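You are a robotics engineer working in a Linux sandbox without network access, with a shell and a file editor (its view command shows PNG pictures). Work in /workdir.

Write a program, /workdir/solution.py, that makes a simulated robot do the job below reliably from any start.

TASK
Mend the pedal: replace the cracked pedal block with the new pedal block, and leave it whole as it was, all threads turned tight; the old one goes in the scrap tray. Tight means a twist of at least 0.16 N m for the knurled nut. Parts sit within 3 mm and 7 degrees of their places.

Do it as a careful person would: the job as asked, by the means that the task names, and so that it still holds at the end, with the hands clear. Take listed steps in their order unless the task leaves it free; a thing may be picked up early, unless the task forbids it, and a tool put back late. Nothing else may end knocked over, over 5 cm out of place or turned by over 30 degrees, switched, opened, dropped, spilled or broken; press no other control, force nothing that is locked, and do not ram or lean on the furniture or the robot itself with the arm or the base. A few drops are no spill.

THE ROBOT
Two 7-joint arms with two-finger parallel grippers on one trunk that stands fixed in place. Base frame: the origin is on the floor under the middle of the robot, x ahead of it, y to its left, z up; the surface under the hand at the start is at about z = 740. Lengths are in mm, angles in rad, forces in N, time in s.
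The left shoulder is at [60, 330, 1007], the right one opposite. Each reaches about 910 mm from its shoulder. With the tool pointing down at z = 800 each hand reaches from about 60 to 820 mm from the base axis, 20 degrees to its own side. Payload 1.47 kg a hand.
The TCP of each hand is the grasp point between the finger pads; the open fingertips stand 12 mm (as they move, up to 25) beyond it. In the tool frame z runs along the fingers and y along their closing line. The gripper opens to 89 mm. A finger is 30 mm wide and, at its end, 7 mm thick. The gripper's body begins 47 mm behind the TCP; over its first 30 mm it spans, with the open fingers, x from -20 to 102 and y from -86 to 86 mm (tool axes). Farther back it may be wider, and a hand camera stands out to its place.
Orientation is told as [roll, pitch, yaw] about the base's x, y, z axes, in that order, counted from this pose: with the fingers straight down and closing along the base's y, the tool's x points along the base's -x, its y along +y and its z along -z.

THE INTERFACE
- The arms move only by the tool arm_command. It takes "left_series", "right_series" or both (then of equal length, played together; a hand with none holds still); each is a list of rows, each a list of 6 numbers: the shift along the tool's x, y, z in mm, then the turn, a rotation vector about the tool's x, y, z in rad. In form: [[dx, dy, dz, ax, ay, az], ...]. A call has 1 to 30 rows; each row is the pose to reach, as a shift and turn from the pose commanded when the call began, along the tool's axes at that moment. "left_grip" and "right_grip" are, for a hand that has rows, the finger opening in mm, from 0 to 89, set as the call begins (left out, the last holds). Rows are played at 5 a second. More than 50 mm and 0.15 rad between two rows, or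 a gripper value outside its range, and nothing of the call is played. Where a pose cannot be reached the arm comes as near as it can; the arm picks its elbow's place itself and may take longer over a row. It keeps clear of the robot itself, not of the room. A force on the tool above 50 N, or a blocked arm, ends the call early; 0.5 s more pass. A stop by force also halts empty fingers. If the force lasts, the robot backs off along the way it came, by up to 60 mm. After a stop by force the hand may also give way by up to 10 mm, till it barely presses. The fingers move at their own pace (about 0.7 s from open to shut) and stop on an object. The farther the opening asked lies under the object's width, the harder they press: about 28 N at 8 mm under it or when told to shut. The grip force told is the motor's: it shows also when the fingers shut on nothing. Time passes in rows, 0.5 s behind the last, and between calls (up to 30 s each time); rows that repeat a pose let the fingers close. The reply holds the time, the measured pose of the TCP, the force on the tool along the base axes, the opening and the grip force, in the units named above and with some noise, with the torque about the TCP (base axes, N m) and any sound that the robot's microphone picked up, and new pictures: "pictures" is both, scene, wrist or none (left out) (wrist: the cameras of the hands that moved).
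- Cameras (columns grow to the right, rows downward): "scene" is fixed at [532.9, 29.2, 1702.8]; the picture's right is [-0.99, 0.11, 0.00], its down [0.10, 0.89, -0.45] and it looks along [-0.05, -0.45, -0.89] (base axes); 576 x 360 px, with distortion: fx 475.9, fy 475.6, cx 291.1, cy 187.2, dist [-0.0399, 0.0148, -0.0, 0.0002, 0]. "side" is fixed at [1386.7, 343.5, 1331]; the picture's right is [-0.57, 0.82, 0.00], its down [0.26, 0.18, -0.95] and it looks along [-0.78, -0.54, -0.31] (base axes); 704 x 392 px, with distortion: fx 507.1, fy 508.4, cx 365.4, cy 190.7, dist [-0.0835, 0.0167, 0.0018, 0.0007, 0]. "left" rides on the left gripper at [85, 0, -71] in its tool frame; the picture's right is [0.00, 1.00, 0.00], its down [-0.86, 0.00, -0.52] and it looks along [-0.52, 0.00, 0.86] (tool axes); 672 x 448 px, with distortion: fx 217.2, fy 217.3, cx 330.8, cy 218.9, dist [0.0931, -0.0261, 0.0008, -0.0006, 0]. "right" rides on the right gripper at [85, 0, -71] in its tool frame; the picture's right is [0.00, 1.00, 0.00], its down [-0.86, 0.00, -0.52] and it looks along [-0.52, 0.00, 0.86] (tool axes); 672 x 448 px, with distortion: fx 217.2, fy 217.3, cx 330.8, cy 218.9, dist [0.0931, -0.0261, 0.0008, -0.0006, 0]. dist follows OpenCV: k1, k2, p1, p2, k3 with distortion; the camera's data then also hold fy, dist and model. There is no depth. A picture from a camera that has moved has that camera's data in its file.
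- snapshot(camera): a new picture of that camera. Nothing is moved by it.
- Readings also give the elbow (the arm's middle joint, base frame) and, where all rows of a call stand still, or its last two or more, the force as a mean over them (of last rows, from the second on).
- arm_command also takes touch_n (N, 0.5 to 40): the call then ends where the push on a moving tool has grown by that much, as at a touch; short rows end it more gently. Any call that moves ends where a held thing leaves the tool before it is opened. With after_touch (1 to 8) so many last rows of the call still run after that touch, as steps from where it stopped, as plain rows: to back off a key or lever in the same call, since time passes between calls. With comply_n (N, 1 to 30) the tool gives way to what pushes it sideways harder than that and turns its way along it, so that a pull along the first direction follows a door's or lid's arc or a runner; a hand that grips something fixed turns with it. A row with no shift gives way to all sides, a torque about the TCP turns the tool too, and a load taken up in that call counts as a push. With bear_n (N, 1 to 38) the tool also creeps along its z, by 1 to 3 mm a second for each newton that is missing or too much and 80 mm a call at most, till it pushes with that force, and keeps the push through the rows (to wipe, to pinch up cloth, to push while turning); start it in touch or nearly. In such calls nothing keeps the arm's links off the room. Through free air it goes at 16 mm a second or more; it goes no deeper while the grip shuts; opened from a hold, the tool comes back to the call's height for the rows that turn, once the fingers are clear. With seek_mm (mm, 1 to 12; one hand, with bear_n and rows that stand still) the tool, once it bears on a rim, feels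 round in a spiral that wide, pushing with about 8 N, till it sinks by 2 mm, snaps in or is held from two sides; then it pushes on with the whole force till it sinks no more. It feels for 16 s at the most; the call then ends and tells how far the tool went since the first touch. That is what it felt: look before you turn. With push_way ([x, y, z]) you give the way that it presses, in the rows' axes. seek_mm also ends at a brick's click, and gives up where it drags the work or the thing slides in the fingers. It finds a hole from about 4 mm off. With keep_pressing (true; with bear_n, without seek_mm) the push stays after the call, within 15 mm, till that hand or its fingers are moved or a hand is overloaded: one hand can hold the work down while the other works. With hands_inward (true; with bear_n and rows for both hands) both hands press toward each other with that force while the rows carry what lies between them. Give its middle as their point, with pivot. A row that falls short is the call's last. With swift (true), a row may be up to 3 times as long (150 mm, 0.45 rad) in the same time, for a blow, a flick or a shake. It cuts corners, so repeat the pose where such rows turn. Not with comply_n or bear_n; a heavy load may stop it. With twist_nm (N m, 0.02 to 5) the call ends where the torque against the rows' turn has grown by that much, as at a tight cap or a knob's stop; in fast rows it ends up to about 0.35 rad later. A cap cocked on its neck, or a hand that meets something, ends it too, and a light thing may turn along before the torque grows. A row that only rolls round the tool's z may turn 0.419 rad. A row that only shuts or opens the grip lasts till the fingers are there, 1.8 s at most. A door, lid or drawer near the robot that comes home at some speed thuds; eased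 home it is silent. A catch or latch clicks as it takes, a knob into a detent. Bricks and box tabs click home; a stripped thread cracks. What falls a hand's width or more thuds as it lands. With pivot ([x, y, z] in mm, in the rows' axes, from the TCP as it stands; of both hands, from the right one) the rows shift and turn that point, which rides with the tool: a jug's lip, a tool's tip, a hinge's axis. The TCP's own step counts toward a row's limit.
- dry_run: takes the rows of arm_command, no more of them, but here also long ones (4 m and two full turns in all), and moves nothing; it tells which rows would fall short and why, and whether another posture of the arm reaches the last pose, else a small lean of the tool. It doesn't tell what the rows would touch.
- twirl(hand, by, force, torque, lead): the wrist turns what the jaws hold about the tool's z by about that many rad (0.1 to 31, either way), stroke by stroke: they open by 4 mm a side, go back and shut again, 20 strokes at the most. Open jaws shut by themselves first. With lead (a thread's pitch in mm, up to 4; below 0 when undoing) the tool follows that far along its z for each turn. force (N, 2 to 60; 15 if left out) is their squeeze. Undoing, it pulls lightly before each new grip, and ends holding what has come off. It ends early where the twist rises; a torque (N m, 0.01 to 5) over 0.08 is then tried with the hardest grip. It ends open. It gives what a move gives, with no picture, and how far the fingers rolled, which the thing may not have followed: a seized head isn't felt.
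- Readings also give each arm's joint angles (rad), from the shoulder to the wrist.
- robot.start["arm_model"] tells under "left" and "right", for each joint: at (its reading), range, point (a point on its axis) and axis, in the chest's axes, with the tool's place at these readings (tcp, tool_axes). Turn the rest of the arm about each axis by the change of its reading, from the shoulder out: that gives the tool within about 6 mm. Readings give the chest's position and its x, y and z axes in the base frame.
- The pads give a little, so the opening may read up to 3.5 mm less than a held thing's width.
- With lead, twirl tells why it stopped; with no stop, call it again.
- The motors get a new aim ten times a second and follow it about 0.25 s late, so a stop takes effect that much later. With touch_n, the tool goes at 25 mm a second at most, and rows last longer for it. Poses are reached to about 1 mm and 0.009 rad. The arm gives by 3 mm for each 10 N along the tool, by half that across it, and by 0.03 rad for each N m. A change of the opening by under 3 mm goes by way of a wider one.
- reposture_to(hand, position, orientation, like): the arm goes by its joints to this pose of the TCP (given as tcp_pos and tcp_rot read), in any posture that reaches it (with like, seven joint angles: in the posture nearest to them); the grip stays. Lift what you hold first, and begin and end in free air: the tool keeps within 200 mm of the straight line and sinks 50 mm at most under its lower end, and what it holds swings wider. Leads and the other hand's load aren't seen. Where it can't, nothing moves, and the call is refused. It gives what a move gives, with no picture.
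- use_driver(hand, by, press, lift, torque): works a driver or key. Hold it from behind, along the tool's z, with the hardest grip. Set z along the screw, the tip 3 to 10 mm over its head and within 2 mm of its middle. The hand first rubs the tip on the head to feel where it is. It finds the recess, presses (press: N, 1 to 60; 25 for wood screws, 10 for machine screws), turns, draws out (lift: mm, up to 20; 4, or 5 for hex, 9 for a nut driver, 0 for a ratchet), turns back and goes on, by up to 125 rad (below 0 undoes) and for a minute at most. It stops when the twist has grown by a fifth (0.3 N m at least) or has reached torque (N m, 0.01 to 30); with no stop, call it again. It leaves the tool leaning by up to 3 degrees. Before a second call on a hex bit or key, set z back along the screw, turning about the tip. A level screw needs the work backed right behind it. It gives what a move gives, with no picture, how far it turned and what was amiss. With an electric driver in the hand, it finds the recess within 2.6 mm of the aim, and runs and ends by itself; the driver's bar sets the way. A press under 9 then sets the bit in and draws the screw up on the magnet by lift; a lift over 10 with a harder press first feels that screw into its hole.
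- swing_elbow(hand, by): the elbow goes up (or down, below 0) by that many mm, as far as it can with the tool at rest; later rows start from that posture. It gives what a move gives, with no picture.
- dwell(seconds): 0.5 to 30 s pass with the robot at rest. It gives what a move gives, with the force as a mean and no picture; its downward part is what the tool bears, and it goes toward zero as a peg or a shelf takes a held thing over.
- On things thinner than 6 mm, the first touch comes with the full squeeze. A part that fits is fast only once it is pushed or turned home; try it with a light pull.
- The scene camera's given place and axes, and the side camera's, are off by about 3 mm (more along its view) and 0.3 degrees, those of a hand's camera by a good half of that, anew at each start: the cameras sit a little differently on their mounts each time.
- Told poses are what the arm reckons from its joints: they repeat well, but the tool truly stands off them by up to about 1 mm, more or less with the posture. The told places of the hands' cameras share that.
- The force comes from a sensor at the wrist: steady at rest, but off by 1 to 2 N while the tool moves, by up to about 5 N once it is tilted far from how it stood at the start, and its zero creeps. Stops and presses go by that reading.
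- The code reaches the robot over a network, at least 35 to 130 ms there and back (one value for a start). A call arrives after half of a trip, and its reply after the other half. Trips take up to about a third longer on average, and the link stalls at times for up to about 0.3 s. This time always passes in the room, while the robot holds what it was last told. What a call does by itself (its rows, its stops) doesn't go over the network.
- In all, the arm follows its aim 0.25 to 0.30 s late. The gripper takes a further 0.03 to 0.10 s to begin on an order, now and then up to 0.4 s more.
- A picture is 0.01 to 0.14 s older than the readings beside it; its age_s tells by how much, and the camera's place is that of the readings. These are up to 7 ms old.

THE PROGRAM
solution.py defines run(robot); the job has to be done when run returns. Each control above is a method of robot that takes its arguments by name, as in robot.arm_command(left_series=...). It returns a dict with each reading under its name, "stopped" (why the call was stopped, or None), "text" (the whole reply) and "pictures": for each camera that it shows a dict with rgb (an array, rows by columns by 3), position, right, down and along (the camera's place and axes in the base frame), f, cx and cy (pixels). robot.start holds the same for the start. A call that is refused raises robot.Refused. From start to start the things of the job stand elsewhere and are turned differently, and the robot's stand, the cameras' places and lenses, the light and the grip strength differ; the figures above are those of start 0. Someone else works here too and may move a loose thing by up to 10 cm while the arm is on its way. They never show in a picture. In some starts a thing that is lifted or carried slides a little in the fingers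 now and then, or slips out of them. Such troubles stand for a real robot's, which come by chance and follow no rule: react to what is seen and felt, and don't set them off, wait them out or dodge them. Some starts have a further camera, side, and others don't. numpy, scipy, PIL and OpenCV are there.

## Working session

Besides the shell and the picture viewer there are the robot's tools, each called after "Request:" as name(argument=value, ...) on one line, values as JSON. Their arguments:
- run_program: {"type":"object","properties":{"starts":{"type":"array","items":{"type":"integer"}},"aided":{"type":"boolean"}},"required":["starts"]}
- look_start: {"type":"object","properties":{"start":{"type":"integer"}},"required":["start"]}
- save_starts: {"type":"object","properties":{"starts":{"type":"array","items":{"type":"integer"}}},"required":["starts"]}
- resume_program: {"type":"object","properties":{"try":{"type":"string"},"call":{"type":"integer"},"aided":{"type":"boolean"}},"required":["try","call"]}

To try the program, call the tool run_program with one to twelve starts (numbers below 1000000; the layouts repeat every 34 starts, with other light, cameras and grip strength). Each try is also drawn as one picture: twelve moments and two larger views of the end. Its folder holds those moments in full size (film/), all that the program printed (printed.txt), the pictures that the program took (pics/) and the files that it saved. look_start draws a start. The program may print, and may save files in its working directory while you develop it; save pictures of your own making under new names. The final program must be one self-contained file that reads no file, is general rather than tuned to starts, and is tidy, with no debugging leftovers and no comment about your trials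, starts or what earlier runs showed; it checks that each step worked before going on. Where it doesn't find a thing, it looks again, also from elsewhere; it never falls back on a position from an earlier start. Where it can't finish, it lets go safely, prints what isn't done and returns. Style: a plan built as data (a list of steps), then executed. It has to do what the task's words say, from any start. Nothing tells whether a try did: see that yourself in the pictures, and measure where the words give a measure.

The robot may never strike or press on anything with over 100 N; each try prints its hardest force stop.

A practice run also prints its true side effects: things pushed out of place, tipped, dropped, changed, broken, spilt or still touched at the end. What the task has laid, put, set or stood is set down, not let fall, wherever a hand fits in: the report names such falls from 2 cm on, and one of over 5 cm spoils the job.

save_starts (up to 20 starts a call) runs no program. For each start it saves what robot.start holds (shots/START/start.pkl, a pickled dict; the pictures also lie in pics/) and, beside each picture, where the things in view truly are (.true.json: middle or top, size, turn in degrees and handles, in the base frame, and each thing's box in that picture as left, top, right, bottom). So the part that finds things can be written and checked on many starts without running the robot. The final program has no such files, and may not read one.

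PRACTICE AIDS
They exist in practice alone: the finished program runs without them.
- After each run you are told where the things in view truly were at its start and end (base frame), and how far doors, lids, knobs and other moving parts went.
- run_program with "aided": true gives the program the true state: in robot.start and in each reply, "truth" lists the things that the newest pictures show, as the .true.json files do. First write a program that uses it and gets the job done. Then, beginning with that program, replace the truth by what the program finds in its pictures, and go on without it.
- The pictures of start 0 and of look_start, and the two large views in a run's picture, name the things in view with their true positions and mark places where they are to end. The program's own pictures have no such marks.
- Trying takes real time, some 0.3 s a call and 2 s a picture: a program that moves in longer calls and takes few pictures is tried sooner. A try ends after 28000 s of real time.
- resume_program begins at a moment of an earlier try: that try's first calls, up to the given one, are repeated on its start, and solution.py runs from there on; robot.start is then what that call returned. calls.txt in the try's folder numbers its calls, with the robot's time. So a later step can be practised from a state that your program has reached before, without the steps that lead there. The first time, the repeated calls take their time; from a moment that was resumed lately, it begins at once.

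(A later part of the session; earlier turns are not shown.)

```bash
cd /workdir && cat src/p3_job.py | head -420
```

```text
# ---------------------------------------------------------------- the parts

@dataclass(frozen=True)
class Kind:
    """The shape of a part, whose own axes have their origin in the middle of its underside."""
    half: tuple
    height: float
    width: float
    depth: float
    turns: int
    holes: tuple
    hole_radius: float
    see: object
    sure: float


NUT = Kind((11, 11), 18, 22.0, 10, 12, ((0, 0, 18),), 3.0, see_nuts, 0.4)
PLATE = Kind((49, 14), 15, 17.2, 10, 2, ((-ROD_OFFSET, 0, 3), (ROD_OFFSET, 0, 3)), 3.8, see_plates, 0.52)
BLOCK = Kind((12, 12), 72, 24.0, 30, 4, ((0, 0, 72),), 3.4, see_blocks, 0.7)


@dataclass(eq=False)
class Part:
    """A part, its place (pedal, table, hand, tray or lost) and its pose; in the hand, the pose is in tool axes."""
    name: str
    kind: Kind
    place: str = "lost"
    foot: np.ndarray = None
    axes: np.ndarray = None
    turned_by: float = 0.0

    def put(self, place, foot, axes):
        self.place, self.foot, self.axes = place, np.array(foot, float), axes

    @property
    def top(self):
        return self.foot + self.kind.height * self.axes[:, 2]

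    @property
    def turn(self):
        return np.arctan2(self.axes[1, 0], self.axes[0, 0])


def prism_gap(points, centre, turn, half, top):
    """How far points lie outside a box that stands on the table."""
    local = np.abs((points - centre) @ turned(UP, turn))
    outside = np.column_stack([local[:, :2] - half, points[:, 2] - top])
    return np.linalg.norm(np.maximum(outside, 0), axis=1) + np.minimum(outside.max(1), 0)


# ---------------------------------------------------------------- the job

class Job:
    """What is known of the bench, and the skills that the plan's steps are made of."""

    def __init__(self, robot):
        self.robot = robot
        self.arms = [Arm(robot, side) for side in ("left", "right")]
        self.centre = self.angle = self.table = self.tray = None
        self.views = []
        self.parts = {name: Part(name, kind) for name, kind in (
            ("first nut", NUT), ("second nut", NUT), ("end plate", PLATE), ("cracked block", BLOCK), ("new block", BLOCK))}

    # ---- what stands where

    @property
    def load(self):
        return next((part for part in self.parts.values() if part.place == "hand"), None)

    def level(self, point, height):
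        """The point at a height over the table."""
        return at_height(point, self.centre[2] + height)

    def seat(self, name):
        """Where a part's underside belongs on the pedal."""
        side, height = {"first nut": (1, NUT_SEAT), "second nut": (-1, NUT_SEAT), "end plate": (0, PLATE_SEAT),
                        "cracked block": (-1, BLOCK_SEAT), "new block": (-1, BLOCK_SEAT)}[name]
        return self.level(self.centre + side * ROD_OFFSET * heading(self.angle), height)

    def obstacles(self, but=None):
        """Boxes round all that stands on the table: middle, turn, half sizes and the height of the top."""
        floor = self.centre[2]
        capped = self.parts["end plate"].place == "pedal"
        boxes = [(self.centre, self.angle, (66, 46), floor + 12), (self.centre, self.angle, (50, 34), floor + 52),
                 (self.centre, self.angle, (50, 15), floor + (NUT_TOP if capped else STUD_TOP))]
        if self.tray:
            middle, turn = self.tray
            for across, (reach, run) in enumerate((TRAY_HALF, TRAY_HALF[::-1])):
                normal = turn + across * np.pi / 2
                boxes += [(middle + side * reach * heading(normal), normal, (7, run + 7), floor + TRAY_RIM)
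                          for side in (-1, 1)]
        return boxes + [(part.foot, part.turn, part.kind.half, part.top[2]) for part in self.parts.values()
                        if part.place in ("table", "tray") and part is not but]

    def clearance(self, points, but=None):
        if points[:, 2].min() < self.centre[2] + 1:
            return 0.0
        gaps = [prism_gap(points, *box).min() for box in self.obstacles(but)]
        return min(*gaps, self.table.leaflet_gap(points).min())

    def look(self):
        """Takes a picture and notes the places of the loose things that it shows; returns those parts."""
        view = self.arm.look()
        self.note_tray(view)
        return view, self.note_parts(view)

    def note_tray(self, view):
        middle, turn, share = see_tray(view, self.centre, 330)
        moved = self.tray is None or apart(middle, self.tray[0]) > 25
        if share > 0.8 or (moved and share > 0.4):
            self.tray = middle, turn

    def note_parts(self, view):
        seen = []
        for kind in (NUT, PLATE, BLOCK):
            parts = [part for part in self.parts.values() if part.kind is kind and part.place in ("table", "lost")
                     and part.name != "cracked block"]
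            if not parts:
                continue
            height = kind.holes[0][2]
            found = kind.see(view, self.level(view.origin, height), 300)
            pairs = sorted((apart(point, part.foot), k, n) for k, (point, _, _) in enumerate(found)
                           for n, part in enumerate(parts))
            taken = set()
            for distance, k, n in pairs:
                part, (point, turn, score) = parts[n], found[k]
                expected = part.place == "table" and distance < 5
                if k in taken or part in seen or score < kind.sure * (0.55 if expected else 1):
                    continue
                if part.place == "lost" or distance < 130:
                    turn = part.turn + wrap(turn - part.turn, 2 * np.pi / kind.turns) * (kind is not NUT)
                    part.put("table", self.level(point, 0), turned(UP, turn))
                    taken.add(k)
                    seen.append(part)
        return seen

    # ---- moving about

    def go(self, position, rotation, **options):
        if not self.arm.move(position, rotation, **options):
            self.check_load()
            raise Setback(f"the arm was stopped: {self.arm.stopped}")

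    def travel_height(self):
        load = self.load
        hang = max(FINGER_TIP, -(self.arm.rotation @ load.foot)[2]) if load else FINGER_TIP
        return self.centre[2] + NUT_TOP + 18 + hang

    def rise(self):
        arm, height = self.arm, self.travel_height()
        if arm.position[2] < height - 8:
            self.go(at_height(arm.position, height), arm.rotation, step=20)

    def travel(self, point, rotation, grip=None, height=0.0):
        """Rises, and goes to hover over a point."""
        arm = self.arm
        self.rise()
        goal = at_height(point, max(self.travel_height(), self.centre[2] + height))
        swept = hand_points(arm.width)
        while goal[2] < self.centre[2] + 260 and min(
                self.table.leaflet_gap(at_height(place, goal[2]) + swept @ pointing_down(yaw).T).min()
                for place in (goal, arm.position) for yaw in np.arange(8) * np.pi / 4) < 10:
            goal[2] += 20
        if goal[2] > arm.position[2] + 15 and apart(goal, arm.position) > 5:
            self.go(at_height(arm.position, goal[2]), arm.rotation)
        if not arm.sweep(goal, rotation, grip):
            self.check_load()
            raise Setback(f"the arm was stopped: {arm.stopped}")
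        self.check_load()

    def lower(self, position, rotation, guarded=25.0, **options):
        """Goes down to a pose, the last stretch feeling its way."""
        early = position + guarded * UP
        if self.arm.position[2] > early[2] + 3:
            self.go(early, rotation, step=11, **options)
        self.arm.settle(at_height(position, self.arm.position[2]), rotation)
        if guarded:
            self.go(position, rotation, step=5, touch_n=6, **options)

    def feel_down(self, position, rotation, step=1.5, force=3.0):
        """Goes on down toward a pose; tells whether something was met."""
        met = not self.arm.move(position, rotation, step=step, touch_n=force)
        self.check_load()
        return met

    def handiest(self, point, yaw, turns, toward=0.0):
        """Of the yaws that are alike to a part, the one that brings the wrist nearest to an angle."""
        return min(yaw + np.arange(turns) * 2 * np.pi / turns,
                   key=lambda choice: abs(wrap(choice - self.arm.easy_yaw(point)) - toward))

    def hover_to_see(self, point, height=220.0):
        yaw = self.arm.easy_yaw(point)
        self.travel(point + 40 * heading(yaw), pointing_down(yaw), height=height)
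        return self.look()

    # ---- holding things

    def has_hold(self, kind):
        return -3.0 < self.arm.width - kind.width < 2.0

    def check_load(self):
        part, arm = self.load, self.arm
        if part and not self.has_hold(part.kind):
            part.put("lost", self.level(arm.position, 0), turned(UP, 0))
            raise Setback(f"the {part.name} has left the fingers")

    def take_hold(self, part):
        """Notes how the part sits between the fingers, which have centred it."""
        arm = self.arm
        if not self.has_hold(part.kind):
            arm.grip(part.kind.width + 14)
            raise Setback(f"the fingers missed the {part.name}")
        if part.place == "table":
            view = arm.look()
            found = [find_bore(view, part.foot + part.axes @ hole, part.kind.hole_radius, 5) for hole in part.kind.holes]
            if min(contrast for _, contrast in found) > 0.25:
                holes_seen = np.array([point for point, _ in found])
                part.foot = at_height(holes_seen.mean(0), part.foot[2])
                if len(found) == 2:
                    part.axes = turned(UP, np.arctan2(*(holes_seen[1] - holes_seen[0])[1::-1]))
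        if part.kind is BLOCK:
            yaw = yaw_of(arm.rotation)
            part.axes = turned(UP, yaw + np.round((part.turn - yaw) / (np.pi / 2)) * np.pi / 2)
        part.put("hand", (part.foot - arm.position) @ arm.rotation * [1, 0, 1], arm.rotation.T @ part.axes)

    def pose_for(self, part, foot, yaw):
        """The tool's pose, at a yaw, that has the held part upright with its underside at foot."""
        upright = part.axes.T
        rotation = turned(UP, yaw - yaw_of(upright)) @ upright
        return foot - rotation @ part.foot, rotation

    def yaw_to_fit(self, part):
        """The tool's yaw that has the held part in line with the pedal."""
        return self.handiest(self.seat(part.name), self.angle + yaw_of(part.axes.T), 2)

    def let_go(self, part, place, opening=None):
        arm = self.arm
        foot, axes = arm.position + arm.rotation @ part.foot, arm.rotation @ part.axes
        part.put(place, self.level(foot, 0) if place == "table" else foot, turned(UP, np.arctan2(axes[1, 0], axes[0, 0])))
        arm.grip(opening or part.kind.width + 13)
        self.go(arm.position + (part.kind.depth + 8) * UP, arm.rotation, step=10)

    def grip_pose(self, part, yaw, lean=0.0, depth=None):
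        rotation = pointing_down(yaw, lean)
        depth = (depth or part.kind.depth) - 10 * abs(np.sin(lean))
        return part.top - depth * UP - FINGER_TIP * rotation[:, 2], rotation

    def best_grip(self, part):
        """The grip in reach that best keeps clear of the other things; leaned or shallow only where needed."""
        kind, choices = part.kind, []
        hand = hand_points(kind.width + 14)
        depths = (kind.depth, 20, 12) if kind is BLOCK else (kind.depth,)
        for yaw in part.turn + np.pi / 2 * (kind is PLATE) + np.arange(kind.turns) * 2 * np.pi / kind.turns:
            twist = wrap(yaw - self.arm.easy_yaw(part.foot))
            for lean, depth in product((0, -0.15, 0.15, -0.3, 0.3, -0.45, 0.45), depths):
                position, rotation = self.grip_pose(part, yaw, lean, depth)
                if abs(twist) < 2.5 and self.arm.slack(position, rotation) > 6:
                    gap = self.clearance(position + hand @ rotation.T, part)
                    awkward = 45 + 60 * abs(lean) + kind.depth - depth if lean or depth < kind.depth else 0
                    if gap > 3:
                        choices.append((400 / min(gap, 40) + 5 * twist ** 2 + awkward, yaw, lean, depth))
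        if not choices:
            raise Setback(f"the hand has no way to the {part.name}")
        return min(choices)[1:]

    def search(self, part):
        """Looks for a part where it was last, then from places all round."""
        middle = part.foot.copy()
        out = heading(self.arm.bearing(middle))
        side = np.cross(UP, out)
        for point in (middle, middle - 90 * out + 90 * side, middle - 90 * out - 90 * side, self.centre):
            if part in self.hover_to_see(point)[1]:
                return
            part.place = "lost"
        raise Setback(f"the {part.name} is nowhere to be seen")

    def pick_up(self, part):
        """Takes a part from the table; tells whether it is held straight and deep."""
        opening = part.kind.width + 14
        if part.place == "lost":
            self.search(part)
        for _ in range(4):
            yaw, lean, depth = self.best_grip(part)
            planned = part.foot.copy()
            position, rotation = self.grip_pose(part, yaw, lean, depth)
            self.travel(position, rotation, opening)
            for hover in (None, depth + 25):
                if hover:
                    self.lower(position + hover * UP, rotation, 0)
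                turn = part.turn
                if part not in self.look()[1]:
                    self.search(part)
                    break
                if apart(part.foot, planned) > 8 or abs(part.turn - turn) > 0.2:
                    break
                yaw += part.turn - turn
                position, rotation = self.grip_pose(part, yaw, lean, depth)
            else:
                self.lower(position, rotation, depth + 25)
                self.arm.settle(position, rotation)
                self.arm.grip(0)
                self.take_hold(part)
                self.go(position + 20 * UP, rotation, step=7)
                return not lean and depth == part.kind.depth
        raise Setback(f"the {part.name} doesn't keep its place")

    def free_spot(self, part):
        """A bare place near the pedal, and the tool's yaw, to put the held part down and take it again."""
        arm, choices = self.arm, []
        spots = grid(self.centre, 260, 13).reshape(-1, 3)
        room = np.minimum.reduce([self.table.bare(spots)] + [prism_gap(spots + UP, box[0], box[1], box[2], np.inf)
                                                             for box in self.obstacles()])
        hand = hand_points(part.kind.width + 14)
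        down = pointing_down(0)
        reach = np.array([arm.slack(at_height(spot, self.travel_height()), down) for spot in spots])
        costs = (0.15 * np.linalg.norm(spots - self.centre, axis=1) + 2 * np.maximum(part.kind.half[0] + 40 - room, 0)
                 + np.maximum(20 - reach, 0) + 999 * (room < part.kind.half[0] + 8))
        for k in np.argsort(costs)[:40]:
            for twist in np.arange(-2.0, 2.1, 0.5):
                yaw = arm.easy_yaw(spots[k]) + twist
                position, rotation = self.pose_for(part, spots[k], yaw)
                poses = [(position, rotation), (at_height(spots[k], position[2]), pointing_down(yaw))]
                gap = min(self.clearance(place + hand @ axes.T) for place, axes in poses)
                if costs[k] < 999 and gap > 8 and arm.slack(position, rotation) > 6:
                    choices.append((costs[k] + 600 / min(gap, 40) + 3 * twist ** 2, k, yaw))
        if not choices:
            raise Setback(f"there is no room for the {part.name}")
        _, k, yaw = min(choices)
        return spots[k], yaw

    def set_down(self, part, foot, yaw, place):
        position, rotation = self.pose_for(part, foot, yaw)
        self.lower(position + 9 * UP, rotation, 0)
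        if not self.feel_down(position - 8 * UP, rotation, 2.0):
            self.table.rule_out(foot)
            raise Setback(f"nothing is felt under the {part.name}")
        self.let_go(part, place)

    def set_aside(self, part):
        spot, yaw = self.free_spot(part)
        self.travel(*self.pose_for(part, spot, yaw))
        self.set_down(part, spot, yaw, "table")

    def fetch(self, part):
        """Ends with the part straight in the hand, after taking a new grip at a free place if need be."""
        for _ in range(3):
            if part.place == "hand":
                self.set_aside(part)
            if self.pick_up(part):
                return
        raise Setback(f"the {part.name} can't be gripped straight")

    def bring_over_seat(self, part, yaw, height):
        """Holds the part at a height over its seat."""
        foot = self.level(self.seat(part.name), height)
        self.travel(*self.pose_for(part, foot, yaw))
        self.arm.look()
        self.lower(*self.pose_for(part, foot, yaw), 0)

    def touch_cap(self):
        """The height of the end plate's cap, as the fingertips feel it."""
        rotation = pointing_down(self.handiest(self.centre, self.angle, 2))
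        cap = self.level(self.centre, CAP_TOP + FINGER_TIP)
        self.travel(cap, rotation, 10)
        self.lower(cap + 14 * UP, rotation, 0)
        self.feel_down(cap + 5 * UP, rotation, 4.0) or self.feel_down(cap - 8 * UP, rotation, 1.0)
        felt = self.arm.position[2] - FINGER_TIP if self.arm.stopped else -np.inf
        self.rise()
        return felt

    # ---- steps: finding things

    def use(self, arm):
        """Works with this arm from here on, with the other one out of its way."""
        for other in self.arms:
            if other is not arm:
                other.move(at_height(other.shoulder + [220, 0, 0], TABLE + 420), other.rotation)
                arm.reading = other.reading
        self.arm = arm

    def find_pedal(self):
        views = [View(picture, name in ("left", "right")) for name, picture in self.robot.start["pictures"].items()]
        for lookout in ((450, 400), (450, -400), (550, 50), None):
            for centre, _, _ in pedal_candidates(views, np.array([450, 0, 0]), 750, 2.5):
                arm = min(self.arms, key=lambda choice: apart(choice.shoulder, centre))
                if 250 < apart(arm.shoulder, centre) < 760:
                    view = self.look_from_above(arm, centre)
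                    bores = see_pedal(view, at_height(centre, TABLE + NUT_TOP), 110)
                    if bores is not None:
                        self.centre = at_height(bores.mean(0), TABLE)
                        self.angle = np.arctan2(*(bores[1] - bores[0])[1::-1])
                        self.views = [view]
                        self.table = TableMap(self.views, self.centre)
                        return
            if lookout:
                arm = min(self.arms, key=lambda choice: apart(choice.shoulder, lookout))
                views = [self.look_from_above(arm, lookout, 380),
                         View(self.robot.snapshot(camera="scene")["pictures"]["scene"])]
        raise Setback("the pedal is nowhere to be seen")

    def look_from_above(self, arm, point, height=300):
        self.use(arm)
        if not arm.sweep(at_height(point, TABLE + height), pointing_down(arm.easy_yaw(point))):
            raise Setback(f"the arm was stopped: {arm.stopped}")
        return arm.look()

    def measure_pedal(self):
        """Sees the pedal from several sides, which also shows how the camera sits, and feels its height."""
        arm, sightings, shades = self.arm, [], []
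        yaws = sorted((wrap(self.angle + k * np.pi / 2 - arm.easy_yaw(self.centre)) for k in range(4)), key=abs)[:3]
        for twist in sorted(yaws):
            self.travel(self.centre, pointing_down(arm.easy_yaw(self.centre) + twist), 60, NUT_TOP + 52)
            view = arm.look()
            self.views.append(view)
            bores = see_pedal(view, self.level(self.centre, NUT_TOP), 60)
            if bores is not None:
                sightings.append((view, bores[np.argsort(bores @ heading(self.angle))]))
```

```bash
cd /workdir && cat src/p3_job.py | tail -n +421; cat src/dbg.py; cat build.sh
```

```text
        if len(sightings) < 2:
            raise Setback("the nuts don't show from two sides")
        floor = self.touch_cap() - CAP_TOP
        if abs(floor - self.centre[2]) > 6:
            raise Setback("the pedal's cap isn't felt where it should be")
        middle, self.angle, arm.mount_error, misfit = fit_pedal(sightings, self.centre, self.angle, floor + NUT_TOP)
        self.centre = at_height(middle, floor)
        if misfit > 2.5:
            raise Setback("the views of the pedal disagree")
        for view in self.views:
            view.correct(arm.mount_error)

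    def find_cracked_block(self):
        """Turns the pedal's direction so that it points away from the darker block."""
        along = heading(self.angle)
        across = np.cross(UP, along)
        view = max(self.views[1:], key=lambda choice: abs((choice.origin - self.centre) @ across))
        face = self.level(self.centre + 12 * np.sign((view.origin - self.centre) @ across) * across, 85)
        patch = grid(face, 7, 1, np.column_stack([along, 3 * UP]))
        ahead, behind = (np.median(view.sample(patch + side * ROD_OFFSET * along)[..., LIGHT]) for side in (1, -1))
        if abs(ahead - behind) < 0.15:
            raise Setback("neither block looks cracked")
        self.angle += np.pi * (ahead < behind)
        for name in ("first nut", "second nut", "end plate", "cracked block"):
            self.parts[name].put("pedal", self.seat(name), turned(UP, self.angle))

    def survey_table(self):
        """Maps the bare table, and finds the new block and the tray."""
        self.table = TableMap(self.views, self.centre)
        block = self.parts["new block"]
        block.put("lost", self.centre, np.eye(3))
        for view in self.views[::-1]:
            self.note_tray(view)
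            self.note_parts(view)
        if block.place == "lost":
            self.search(block)
        self.search_tray(anew=False)

    def search_tray(self, anew=True):
        if anew:
            self.tray = None
        for angle in np.arange(4) * np.pi / 2:
            if self.tray:
                return
            self.hover_to_see(self.centre + 120 * heading(self.angle + np.pi + angle), 280)
        if not self.tray:
            raise Setback("the scrap tray is nowhere to be seen")

    # ---- steps: the nuts

    def over_nut(self, nut, tips):
        """The tool's position over a nut's stud with the fingertips at a height."""
        return self.level(self.seat(nut.name), tips + FINGER_TIP)

    def reach_round_nut(self, nut, offset):
        """Brings the open fingers down round a seated nut, across the pedal but for offset, clear of the cap."""
        rotation = pointing_down(self.handiest(self.seat(nut.name), self.angle, 2) + offset)
        position = self.over_nut(nut, NUT_TOP - 11.5)
        self.travel(position, rotation, 31)
        self.lower(position, rotation, 20)
        self.arm.settle(position, rotation)

    def stroke(self, nut, sense, grip, rewind=True, **options):
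        """Rolls the open fingers back, just above the cap, then turns the nut through the wrist's range."""
        arm = self.arm
        if rewind:
            position, _ = arm.within_reach(self.over_nut(nut, CAP_TOP + 1.5), pointing_down(0))
            shift = (position - arm.position) @ arm.rotation
            if not arm.roll(-sense * WRIST_RANGE - arm.twist, before=[np.zeros(3), shift], grip=30):
                raise Setback(f"the fingers caught: {arm.stopped}")
        twist = arm.twist
        arm.roll(sense * WRIST_RANGE - twist, 0.41 if rewind else 0.3, 1.0, [np.zeros(3)], grip=grip, **options)
        if arm.width < NUT.width - 3:
            nut.put("lost", self.level(arm.position, 0), np.eye(3))
            raise Setback(f"the {nut.name} isn't between the fingers")
        nut.turned_by -= arm.twist - twist

    def comes_away(self, lift):
        """Pulls lightly at the held nut; tells whether it follows."""
        arm = self.arm
        free = arm.move(arm.position + lift * UP, arm.rotation, step=1.5, touch_n=3.5)
        return free and self.has_hold(NUT)

    def take_off_nut(self, name):
        nut, arm = self.parts[name], self.arm
        if nut.place == "pedal":
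            self.reach_round_nut(nut, -0.6)
            arm.grip(0)
            arm.roll(1.2, step=0.2)
            while True:
                self.stroke(nut, 1, 12)
                hold = arm.position
                if nut.turned_by < -30 and self.comes_away(9):
                    break
                if nut.turned_by < -70:
                    raise Setback(f"the {name} doesn't come off")
            nut.turned_by = 0.0
            nut.put("hand", [0, 0, hold[2] - self.centre[2] - STUD_TOP + 1.5], FINGERS_DOWN)
        if nut.place == "hand":
            self.set_aside(nut)

    def put_on_nut(self, name):
        nut, arm = self.parts[name], self.arm
        if nut.place != "pedal":
            self.fetch(nut)
            seat = self.seat(name)
            yaw = arm.easy_yaw(seat) + 2.0
            self.bring_over_seat(nut, yaw, STUD_TOP + 8)
            if not self.feel_down(*self.pose_for(nut, self.level(seat, NUT_SEAT + 1), yaw), 1.0):
                raise Setback(f"the {name} doesn't meet its stud")
            arm.move(arm.position - UP, arm.rotation, hold=1)
            self.stroke(nut, -1, None, rewind=False)
            if self.comes_away(5):
                raise Setback(f"the {name}'s thread hasn't caught")
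            nut.put("pedal", seat, np.eye(3))
        else:
            self.reach_round_nut(nut, 0.0)
        for _ in range(14):
            self.stroke(nut, -1, 18, twist_nm=0.07)
            if arm.stopped and nut.turned_by > 25:
                arm.grip(31)
                return self.rise()
        raise Setback(f"the {name} doesn't come down on the plate")

    def tighten(self, name):
        nut = self.parts[name]
        for torque in (0.22, 0.22, 0.22, 0.2, 0.19, 0.19):
            self.reach_round_nut(nut, 0.65)
            self.arm.twirl(1.3, torque)
            tight = "rose to the torque" in str(self.arm.stopped)
            self.arm.grip(32)
            self.rise()
            if tight:
                return
        raise Setback(f"the {name} doesn't get tight")

    # ---- steps: the plate and the blocks

    def lift_off(self, part, yaw, opening):
        """Draws a part up off the pedal's rods."""
        arm = self.arm
        position, rotation = self.grip_pose(part, yaw)
        self.travel(position, rotation, opening)
        self.lower(position, rotation, part.kind.depth + 14)
        arm.settle(position, rotation)
        arm.grip(0)
        self.take_hold(part)
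        rise = self.centre[2] + STUD_TOP + 6 - (position + rotation @ part.foot)[2]
        if not arm.move(position + rise * UP, rotation, step=4, touch_n=10) or not self.has_hold(part.kind):
            arm.move(position, rotation, step=4, touch_n=6)
            part.put("pedal", self.seat(part.name), turned(UP, self.angle))
            arm.grip(opening)
            raise Setback(f"the {part.name} doesn't come off the rods")

    def take_off_plate(self, name):
        plate = self.parts[name]
        if plate.place == "pedal":
            self.lift_off(plate, self.handiest(self.centre, self.angle + np.pi / 2, 2), 28)
        if plate.place == "hand":
            self.set_aside(plate)

    def scrap(self, name):
        block, arm = self.parts[name], self.arm
        if block.place == "pedal":
            self.lift_off(block, self.handiest(block.foot, self.angle, 2), 36)
        if block.place != "hand":
            raise Setback("lost the cracked block")
        hand = hand_points(38)
        for _ in range(4):
            middle = self.level(self.tray[0], TRAY_FLOOR)

            def cost(twist):
                position, rotation = self.pose_for(block, middle, arm.easy_yaw(middle) + twist)
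                return 600 / np.clip(self.clearance(position + hand @ rotation.T), 0.1, 40) + 3 * twist ** 2

            yaw = arm.easy_yaw(middle) + min(np.arange(-2.0, 2.1, 0.25), key=cost)
            position, rotation = self.pose_for(block, middle, yaw)
            self.travel(position, rotation)
            self.look()
            if apart(self.tray[0], middle) < 12:
                self.lower(position + 45 * UP, rotation, 0)
                self.look()
            if apart(self.tray[0], middle) < 12:
                return self.set_down(block, middle, yaw, "tray")
        raise Setback("the scrap tray doesn't keep its place")

    def slide_on(self, part):
        """Threads the held part onto the rods and lowers it to its seat."""
        arm, seat = self.arm, self.seat(part.name)
        yaw = self.yaw_to_fit(part)

        def pose(height):
            return self.pose_for(part, self.level(seat, height), yaw)

        def height():
            return (arm.position + arm.rotation @ part.foot)[2] - self.centre[2]

        self.bring_over_seat(part, yaw, STUD_TOP + 8)
        if self.feel_down(*pose(STUD_TOP - 7), 1.2):
            arm.command([STILL] * 2, bear_n=6, seek_mm=5)
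            self.check_load()
        home = seat[2] - self.centre[2]
        if height() > home + 10:
            self.feel_down(*pose(home + 5), 4.0, 7.0)
        self.feel_down(*pose(home - 6), 1.2, 5.0)
        if height() > home + 4.5:
            raise Setback(f"the {part.name} doesn't go down on the rods")
        self.let_go(part, "pedal", part.kind.width + 11)
        part.put("pedal", seat, turned(UP, self.angle))

    def put_on_block(self, name):
        block = self.parts[name]
        self.fetch(block)
        self.slide_on(block)

    def put_on_plate(self, name):
        plate = self.parts[name]
        if plate.place != "pedal":
            self.fetch(plate)
            self.slide_on(plate)
        if abs(self.touch_cap() - self.centre[2] - CAP_TOP) > 2.5:
            raise Setback("the end plate doesn't lie on the blocks")

    def check_and_withdraw(self):
        self.travel(self.centre, pointing_down(self.handiest(self.centre, self.angle + np.pi / 2, 2)), 60, 210)
        view, _ = self.look()
        bores = see_pedal(view, self.level(self.centre, NUT_TOP), 60)
        if bores is None or apart(bores.mean(0), self.centre) > 2:
            raise Setback("the nuts don't sit as they did")

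    def leave_safely(self):
        """Puts down what the hand holds, and lifts the hand clear."""
        if self.load:
            self.set_aside(self.load)
        elif self.table:
            self.arm.grip(max(self.arm.width, 31))
        if self.table:
            self.rise()


# ---------------------------------------------------------------- the plan

PLAN = [
    ("find the pedal", Job.find_pedal),
    ("measure the pedal", Job.measure_pedal),
    ("tell which block is cracked", Job.find_cracked_block),
    ("find the new block, the tray and room on the table", Job.survey_table),
    ("take off the first nut", Job.take_off_nut, "first nut"),
    ("take off the second nut", Job.take_off_nut, "second nut"),
    ("take off the end plate", Job.take_off_plate, "end plate"),
    ("put the cracked block in the scrap tray", Job.scrap, "cracked block"),
    ("put on the new block", Job.put_on_block, "new block"),
    ("put on the end plate", Job.put_on_plate, "end plate"),
    ("screw on the second nut", Job.put_on_nut, "second nut"),
    ("screw on the first nut", Job.put_on_nut, "first nut"),
    ("tighten the first nut", Job.tighten, "first nut"),
    ("tighten the second nut", Job.tighten, "second nut"),
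    ("check the pedal and lift the hand clear", Job.check_and_withdraw),
]
ATTEMPTS = 4


def attempt(job, what, skill, *arguments):
    """Runs a step until it has worked; tells whether it has."""
    for _ in range(ATTEMPTS):
        try:
            skill(job, *arguments)
            return True
        except (Setback, job.robot.Refused) as trouble:
            print(f"{what}: {trouble}")
    return False


def run(robot):
    job = Job(robot)
    for number, step in enumerate(PLAN):
        if not attempt(job, *step):
            attempt(job, "let go safely", Job.leave_safely)
            print("Not done:", "; ".join(what for what, *_ in PLAN[number:]))
            return
    print("The pedal is mended, and the cracked block is in the scrap tray.")


# ======== development only ========
import pickle, sys, traceback
class _Rec:
    def __init__(s, robot):
        s.r=robot; s.start=robot.start; s.Refused=robot.Refused; s.f=open('trace.txt','w'); s.pics=[]; s.job=None; s.n=0; s.t=0; s.last=robot.start
    def who(s):
        fr=sys._getframe(3); o=[]
        while fr and fr.f_code.co_name!='attempt':
            o.append(fr.f_code.co_name); fr=fr.f_back
        return '.'.join(x for x in o[::-1] if x not in ('command','move','go'))
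    def note(s,x): s.f.write(x+'\n'); s.f.flush()
    def __getattr__(s,name):
        def call(**kw):
            s.n+=1; who=s.who()
            try: r=getattr(s.r,name)(**kw)
            except s.Refused as e:
                s.note(f'{s.n} REFUSED {who} {name} {kw} {e}'); raise
            h=kw.get('hand') or ('left' if 'left_series' in kw else 'right' if 'right_series' in kw else s.job.arm.side)
            if name=='snapshot':
                a=s.job.arm; T=[t for t in r.get('truth') or [] if 'centre' in t and any(k in t['name'] for k in ('block','knurled nut','end plate','tray'))]
                pic=r['pictures'][kw['camera']]
                s.pics.append(dict(n=s.n,tag=who,pic={k:v for k,v in pic.items() if k!='rgb'},jpg=cv2.imencode('.png',pic['rgb'])[1],p=a.position,R=a.rotation,w=a.width,truth=T,mount=a.mount_error,
                    centre=s.job.centre,angle=s.job.angle,parts={k:(p.place,p.foot,p.axes) for k,p in s.job.parts.items()}))
                ld=s.job.load; x=''
                if ld and T:
                    c=a.position+a.rotation@(ld.foot+ld.axes[:,2]*{18:9,15:7.5,72:36}[ld.kind.height])
                    t=min(T,key=lambda t:np.linalg.norm(t['centre']-c))
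                    x=f" held {t['name']} off(tool)={np.round((t['centre']-c)@a.rotation,1)} tilt={t['tilt']}"
                s.note(f"{s.n} PIC{len(s.pics)-1} {who}{x}")
            elif name!='dry_run':
                s.t=r['t']; rows=kw.get(h+'_series')
                o={k:v for k,v in kw.items() if 'series' not in k and k!='hand'}
                s.note(f"{s.n} t={r['t']} {who} {o} rows={len(rows) if rows else 0} p={r[h+'_tcp_pos']} r={r[h+'_tcp_rot']} F={r[h+'_force']} w={r[h+'_gripper_width']} gf={r[h+'_finger_force']} q7={r[h+'_joint angles'][6]}"
                       +(f" STOP {r['stopped']}" if r['stopped'] else '')+(' SHORT '+r['text'][:200] if 'reach' in r['text'] else '')+''.join(f' {k}={r[k]}' for k in ('fingers rolled','sound','sounds') if k in r)
                       +(' TEXT '+r['text'][:400] if 'seek_mm' in kw else ''))
            return r
        return call
_run=run
def run(robot):
    rec=_Rec(robot); init=Job.__init__
    def hook(self,r): init(self,r); rec.job=self
    Job.__init__=hook
    global print
    import builtins
    def print(*a):
        builtins.print(f'[{rec.n} t={rec.t}]',*a); rec.note('PRINT '+' '.join(map(str,a)))
    try: _run(rec)
    except Exception: builtins.print(traceback.format_exc()[-1200:]); rec.note(traceback.format_exc())
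    finally: pickle.dump(rec.pics,open('log.pkl','wb'))
#!/bin/bash
cd /workdir/src
if [ "$1" = final ]; then cat p?_*.py > ../solution.py; else cat p?_*.py dbg.py > ../solution.py; fi
python -m py_compile ../solution.py && wc -l ../solution.py
```

```bash
cd /workdir && cat src/p1_vision.py
```

```text
# ---------------------------------------------------------------- pictures

LIGHT, RED, YELLOW = 0, 1, 2


class View:
    """A picture with its camera. Its layers are log brightness and two log colour ratios, all counted from wood."""

    def __init__(self, picture, on_hand=False, mount_error=np.zeros(6)):
        self.picture = picture
        self.told_axes = np.array([picture["right"], picture["down"], picture["along"]], float)
        self.correct(mount_error)
        rgb = cv2.GaussianBlur(np.asarray(picture["rgb"], np.float32), (0, 0), 0.5) + 4.0
        logs = np.log(rgb)
        layers = np.dstack([np.log(rgb.mean(2)), logs[..., 0] - logs[..., 1], logs[..., 1] - logs[..., 2]])
        if on_hand:
            layers = layers[:int(0.86 * len(layers))]
        self.layers = layers - self.wood_colour(layers)

    @staticmethod
    def wood_colour(layers):
        pixels = layers[::3, ::3].reshape(-1, 3)
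        brown = pixels[(np.abs(pixels[:, RED] - 0.28) < 0.16) & (np.abs(pixels[:, YELLOW] - 0.5) < 0.22)]
        if len(brown) < 50:
            return np.float32([np.median(pixels[:, LIGHT]), 0.26, 0.48])
        return np.median(brown[brown[:, LIGHT] > np.percentile(brown[:, LIGHT], 85) - 0.4], axis=0)

    def correct(self, mount_error):
        self.origin = np.asarray(self.picture["position"], float) + mount_error[:3] @ self.told_axes
        self.axes = Rotation.from_rotvec(mount_error[3:]).as_matrix().T @ self.told_axes

    def project(self, points):
        pic = self.picture
        local = (np.asarray(points, float) - self.origin) @ self.axes.T
        depth = np.maximum(local[..., 2], 1e-3)
        x, y = local[..., 0] / depth, local[..., 1] / depth
        k1, k2, p1, p2, k3 = pic.get("dist", np.zeros(5))
        beyond = x * x + y * y > 3.6
        x, y = np.where(beyond, 0.0, x), np.where(beyond, 0.0, y)
        r2 = x * x + y * y
        gain = 1 + r2 * (k1 + r2 * (k2 + r2 * k3))
        column = pic["f"] * (x * gain + 2 * p1 * x * y + p2 * (r2 + 2 * x * x)) + pic["cx"]
        row = pic.get("fy", pic["f"]) * (y * gain + p1 * (r2 + 2 * y * y) + 2 * p2 * x * y) + pic["cy"]
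        return np.where(beyond[..., None], -100.0, np.stack([column, row], -1))

    def behind(self, point, z):
        """Where the line of sight through a point meets a height."""
        return self.origin + (point - self.origin) * (z - self.origin[2]) / (point[2] - self.origin[2])

    def sample(self, points):
        """The layers where these points show; black where they lie outside the picture."""
        pixels = self.project(points)
        where = pixels.reshape(-1, 2)[:, ::-1].T
        values = [ndimage.map_coordinates(self.layers[..., k], where, order=1, cval=blank)
                  for k, blank in enumerate((-3.0, -0.2, -0.4))]
        return np.stack(values, -1).reshape(pixels.shape[:-1] + (3,))


def grid(centre, half, step, axes=np.eye(3)):
    """Points of a square round centre, in the plane of the first two of the axes."""
    ticks = np.arange(-round(half / step), round(half / step) + 1) * step
    a, b = np.meshgrid(ticks, ticks)
    return centre + a[..., None] * axes[:, 0] + b[..., None] * axes[:, 1]


def ring_mean(layer, inner, outer, step):
    radius = np.linalg.norm(grid(np.zeros(3), outer + step, step), axis=-1)
    kernel = np.clip((outer - radius) / step + 0.5, 0, 1)
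    if inner:
        kernel -= np.clip((inner - radius) / step + 0.5, 0, 1)
    return cv2.filter2D(layer, -1, np.float32(kernel / kernel.sum()), borderType=cv2.BORDER_REPLICATE)


def shifted(layer, offset, step):
    """The layer as read at an offset from each cell."""
    matrix = np.float32([[1, 0, -offset[0] / step], [0, 1, -offset[1] / step]])
    return cv2.warpAffine(layer, matrix, layer.shape[::-1], borderMode=cv2.BORDER_REPLICATE)


def peaks(score, spacing, count, floor):
    tops = np.argwhere((score == ndimage.maximum_filter(score, int(spacing) | 1)) & (score > floor))
    return sorted(map(tuple, tops), key=lambda cell: -score[cell])[:count]


def find_bore(view, centre, radius, search, axes=np.eye(3)):
    """The middle of the dark hole near centre, in the plane of the axes, and its contrast."""
    step = 0.25
    points = grid(centre, search + radius + 4, step, axes)
    light = view.sample(points)[..., LIGHT]
    contrast = ring_mean(light, radius + 0.4, radius + 3, step) - ring_mean(light, 1.0, radius - 0.4, step)
    contrast[np.linalg.norm(points - centre, axis=-1) > search] = -9
    best = np.unravel_index(contrast.argmax(), contrast.shape)
    weight = np.maximum(contrast - 0.9 * contrast[best], 0) + 1e-9 * (contrast == contrast[best])
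    weight[np.linalg.norm(points - points[best], axis=-1) > 2] = 0
    return np.tensordot(weight, points, 2) / weight.sum(), float(contrast[best])


def pedal_candidates(views, centre, half, step):
    """Places and directions of two brass nuts with steel between them, best first, with their scores."""
    points = grid(at_height(centre, TABLE + NUT_TOP - 2), half, step)
    maps = []
    for view in views:
        layers = view.sample(points)
        light, yellow = layers[..., LIGHT], layers[..., YELLOW]
        bore = ring_mean(light, 5, 9, step) - ring_mean(light, 0, 3, step)
        brass = np.minimum(ring_mean(yellow, 3, 9, step), 0.45) + np.clip(bore, -0.1, 0.35)
        maps.append((brass, np.maximum(ring_mean(yellow, 0, 6, step), -0.45)))
    angles = np.radians(np.arange(0, 180, 5))
    scores = np.zeros((len(angles),) + points.shape[:2], np.float32)
    for score, angle in zip(scores, angles):
        along = heading(angle)
        for brass, tint in maps:
            nuts = np.minimum(shifted(brass, ROD_OFFSET * along, step), shifted(brass, -ROD_OFFSET * along, step))
            between = np.maximum.reduce([tint, shifted(tint, 10 * along, step), shifted(tint, -10 * along, step)])
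            score += np.maximum(nuts - between - 0.15, 0) * (nuts > -0.15)
    best = scores.max(0)
    return [(at_height(points[cell], TABLE), angles[scores[:, cell[0], cell[1]].argmax()], float(best[cell]))
            for cell in peaks(best, 60 / step, 3, 0.15)]


def fit_pedal(sightings, centre, angle, top):
    """The pedal's middle and direction and the hand camera's mounting error, from its views of both nuts' bores."""
    seen = [(view, view.project(bores)) for view, bores in sightings]
    usual_error = np.array([1.2, 1.2, 2.0, 0.002, 0.002, 0.002])

    def misfit(x):
        bores = at_height(x, top) + np.outer([-1, 1], ROD_OFFSET * heading(x[2]))
        errors = [x[3:]]
        for view, pixels in seen:
            view.correct(x[3:] * usual_error)
            errors.append((view.project(bores) - pixels).ravel() / 0.5)
        return np.concatenate(errors)

    fit = least_squares(misfit, np.r_[centre[:2], angle, np.zeros(6)], loss="soft_l1", diff_step=1e-5)
    return fit.x[:2], fit.x[2], fit.x[3:] * usual_error, float(np.abs(fit.fun[6:]).max() * 0.5)


def holes(view, centre, half, radius, floor=0.25):
    """Dark holes with an even, brighter rim in the level plane round centre."""
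    step = 1.0
    points = grid(centre, half, step)
    light = view.sample(points)[..., LIGHT]
    soft = ring_mean(light, 0, 1.5, step)
    rim = np.minimum.reduce([shifted(soft, (radius + 3) * heading(a), step) for a in np.arange(8) * np.pi / 4])
    contrast = rim - ring_mean(light, 0, radius - 1, step)
    return [find_bore(view, points[cell], radius, 1.5)[0] for cell in peaks(contrast, 9, 25, floor)]


def circle(centre, radius, count=24):
    return centre + radius * np.array([heading(a) for a in np.arange(count) * 2 * np.pi / count])


def unlike(a, b):
    """How far two colours lie apart."""
    return np.linalg.norm((a - b) * [1.0, 3.0, 2.0], axis=-1)


def is_brass(colour):
    """Brass is yellower than wood, and still yellow where it glares."""
    return colour[..., YELLOW] - 1.6 * np.minimum(colour[..., RED], 0) * (colour[..., LIGHT] > 0.2) > 0.17


def is_pale(colour):
    return (colour[..., RED] < -0.09) & (colour[..., YELLOW] < -0.12) & (colour[..., RED] > -0.38)


def is_wood(colour):
    light, red, yellow = np.moveaxis(colour, -1, 0)
    return (np.abs(red) < 0.07) & (np.abs(yellow) < 0.14) & (light > np.where(red > -0.03, -0.7, -0.4))


def blueness(colour):
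    return np.clip((-colour[..., RED] - colour[..., YELLOW] - 0.85) / 0.15, 0, 1)


def hole_pairs(view, centre, half, radius):
    found = holes(view, centre, half, radius)
    return [(a, b) for i, a in enumerate(found) for b in found[:i] if abs(apart(a, b) - 2 * ROD_OFFSET) < 3]


def see_pedal(view, centre, half):
    """The bores of the two nuts on the pedal, or None."""
    for a, b in hole_pairs(view, centre, half, 3.0):
        tints = [np.median(view.sample(circle(bore, 7)), axis=0)[YELLOW] for bore in (a, b)]
        between = np.median(view.sample(circle((a + b) / 2, 5)), axis=0)
        if is_pale(between) and min(tints) > between[YELLOW] - 0.05 and max(tints) > between[YELLOW] + 0.2:
            return np.array([a, b])
    return None


def outline_fit(view, centre, half_sizes, angles):
    """For each turn of a level rectangle: the contrast across each of its sides, and how uneven it is inside."""
    along = np.stack([np.cos(angles), np.sin(angles), 0 * angles], -1)[:, None]
    across = np.cross(UP, along)
    spread = np.linspace(-0.8, 0.8, 9)[:, None]
    a, b = half_sizes
    sides = [(along, a, across * b), (-along, a, across * b), (across, b, along * a), (-across, b, along * a)]
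    inner, outer = (np.stack([view.sample(centre + out * (reach + gap) + spread * run) for out, reach, run in sides], 1)
                    for gap in (-1.5, 1.5))
    usual = np.median(inner, axis=(1, 2), keepdims=True)
    return np.minimum(unlike(inner, outer), 0.8).mean(-1), unlike(inner, usual).mean((1, 2))


def best_angle(angles, scores, period):
    """The middle of the peak of a score over turns."""
    top = scores.argmax()
    offsets = wrap(angles - angles[top], period)
    weight = np.maximum(scores - scores[top] + 0.25 * np.ptp(scores), 1e-9) * (np.abs(offsets) < 0.3)
    return angles[top] + (weight * offsets).sum() / weight.sum()


def see_blocks(view, centre, half):
    """Standing cream blocks, by their square top with its bore: (middle of the top, turn, score)."""
    found = []
    angles = np.radians(np.arange(0.0, 90.0, 2.0))
    plates = see_plates(view, view.behind(centre, centre[2] - 69), 1.4 * half + 50)
    for bore in holes(view, centre, half, 3.4):
        if any(score > 0.55 and apart(view.behind(bore, middle[2]), middle) < 40 for middle, _, score in plates):
            continue
        if is_pale(np.median(view.sample(circle(bore, 8)), axis=0)):
            edges, uneven = outline_fit(view, bore, (12, 12), angles)
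            scores = edges.mean(1) - uneven
            top = scores.argmax()
            squareness = scores[top] - scores[(top + len(angles) // 2) % len(angles)]
            score = min(scores[top] + np.sort(edges[top])[1], 2.5 * squareness)
            found.append((bore, best_angle(angles, scores, np.pi / 2), score))
    return found


def see_nuts(view, centre, half):
    """Upright brass nuts, by their round top with its bore."""
    found = []
    for bore in holes(view, centre, half, 3.0):
        inner, outer = view.sample(circle(bore, 8.5)), view.sample(circle(bore, 13.5))
        if is_brass(inner).mean() > 0.8:
            found.append((bore, 0.0, np.minimum(unlike(inner, outer), 0.8).mean()))
    return found


def see_plates(view, centre, half):
    """End plates that lie flat, by their two holes and their outline."""
    found = []
    for a, b in hole_pairs(view, centre, half, 3.8):
        if all(is_pale(np.median(view.sample(circle(hole, 8)), axis=0)) for hole in (a, b)):
            angle = np.arctan2(b[1] - a[1], b[0] - a[0])
            edges, _ = outline_fit(view, (a + b) / 2, (49, 14), np.array([angle]))
            found.append(((a + b) / 2, angle, edges.mean()))
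    return found


def best_rectangle(evidence, half_sizes, step):
    """The cell and turn of the rectangle with the highest mean evidence inside, and that mean."""
    offsets = grid(np.zeros(3), np.hypot(*half_sizes) + step, step)
    angles = np.radians(np.arange(0.0, 180.0, 5.0))
    means = []
    for angle in angles:
        inside = np.clip((half_sizes - np.abs(offsets @ turned(UP, angle))[..., :2]) / step + 0.5, 0, 1).prod(-1)
        means.append(cv2.filter2D(np.float32(evidence), -1, np.float32(inside / inside.sum()),
                                  borderType=cv2.BORDER_CONSTANT))
    means = np.array(means)
    scores = means.max((1, 2))
    best = means[scores.argmax()]
    labels, _ = ndimage.label(best >= best.max() - 0.01)
    plateau = np.argwhere(labels == labels.flat[best.argmax()])
    return tuple(np.round(plateau.mean(0)).astype(int)), best_angle(angles, scores, np.pi), float(best.max())


def see_tray(view, centre, half):
    """The blue tray: its middle, the turn of its short side, and the share of it that shows."""
    step = 3.0
    points = grid(at_height(centre, centre[2] + 0.6 * TRAY_RIM), half + 90, step)
    colours = view.sample(points)
    cell, angle, share = best_rectangle(blueness(colours) - is_wood(colours), TRAY_HALF, step)
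    return at_height(points[cell], centre[2]), angle, share


class TableMap:
    """Where the table shows bare wood round the pedal, and where the leaflet's lower edge runs."""

    STEP = 4.0

    def __init__(self, views, centre):
        self.centre = centre
        self.points = grid(centre, 400, self.STEP)
        colours = np.array([view.sample(self.points) for view in views])
        wood = is_wood(colours).sum(0) > 0.4 * (colours[..., LIGHT] > -1.3).sum(0)
        wood = ndimage.binary_opening(ndimage.binary_closing(wood), iterations=2)
        self.room = ndimage.distance_transform_edt(np.pad(wood, 1))[1:-1, 1:-1] * self.STEP
        pale = (is_pale(colours) & (colours[..., LIGHT] > -0.6) & (colours[..., YELLOW] > -0.45)).any(0)
        paper = self.points[ndimage.binary_opening(pale & ~wood, iterations=4)] - centre
        self.to_leaflet, self.leaflet_edge = np.zeros(3), 999.0
        if len(paper) > 300:
            self.fit_leaflet(self.points[wood] - centre, np.median(paper, axis=0))

    def fit_leaflet(self, wood, paper):
        """Takes the line at which the wood ends most sharply on the paper's side."""
        edges, best = np.arange(48.0, 300.0, 2.0), 0
        for angle in np.arctan2(paper[1], paper[0]) + np.radians(np.arange(-50, 51, 2)):
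            normal = heading(angle)
            depths = np.sort(wood[np.abs(wood @ np.cross(UP, normal)) < 200] @ normal)
            before, at, after = (np.searchsorted(depths, edges + shift) for shift in (-14, 0, 14))
            drop = (at - before) - (after - at)
            if drop.max() > best:
                best, self.to_leaflet, self.leaflet_edge = drop.max(), normal, edges[drop.argmax()]

    def bare(self, points):
        """The radius of bare table round each point."""
        cells = (np.reshape(points, (-1, 3))[:, 1::-1] - self.points[0, 0, 1::-1]) / self.STEP
        return ndimage.map_coordinates(self.room, cells.T, order=1)

    def rule_out(self, point):
        self.room = np.minimum(self.room, np.linalg.norm((self.points - point)[..., :2], axis=-1) - 20)

    def leaflet_gap(self, points):
        """How far points lie before or above the leaflet, which leans back from its lower edge."""
        height = points[:, 2] - self.centre[2]
        before = self.leaflet_edge + 0.48 * height - (points - self.centre) @ self.to_leaflet
        return np.maximum(0.9 * before, height - 270)
```

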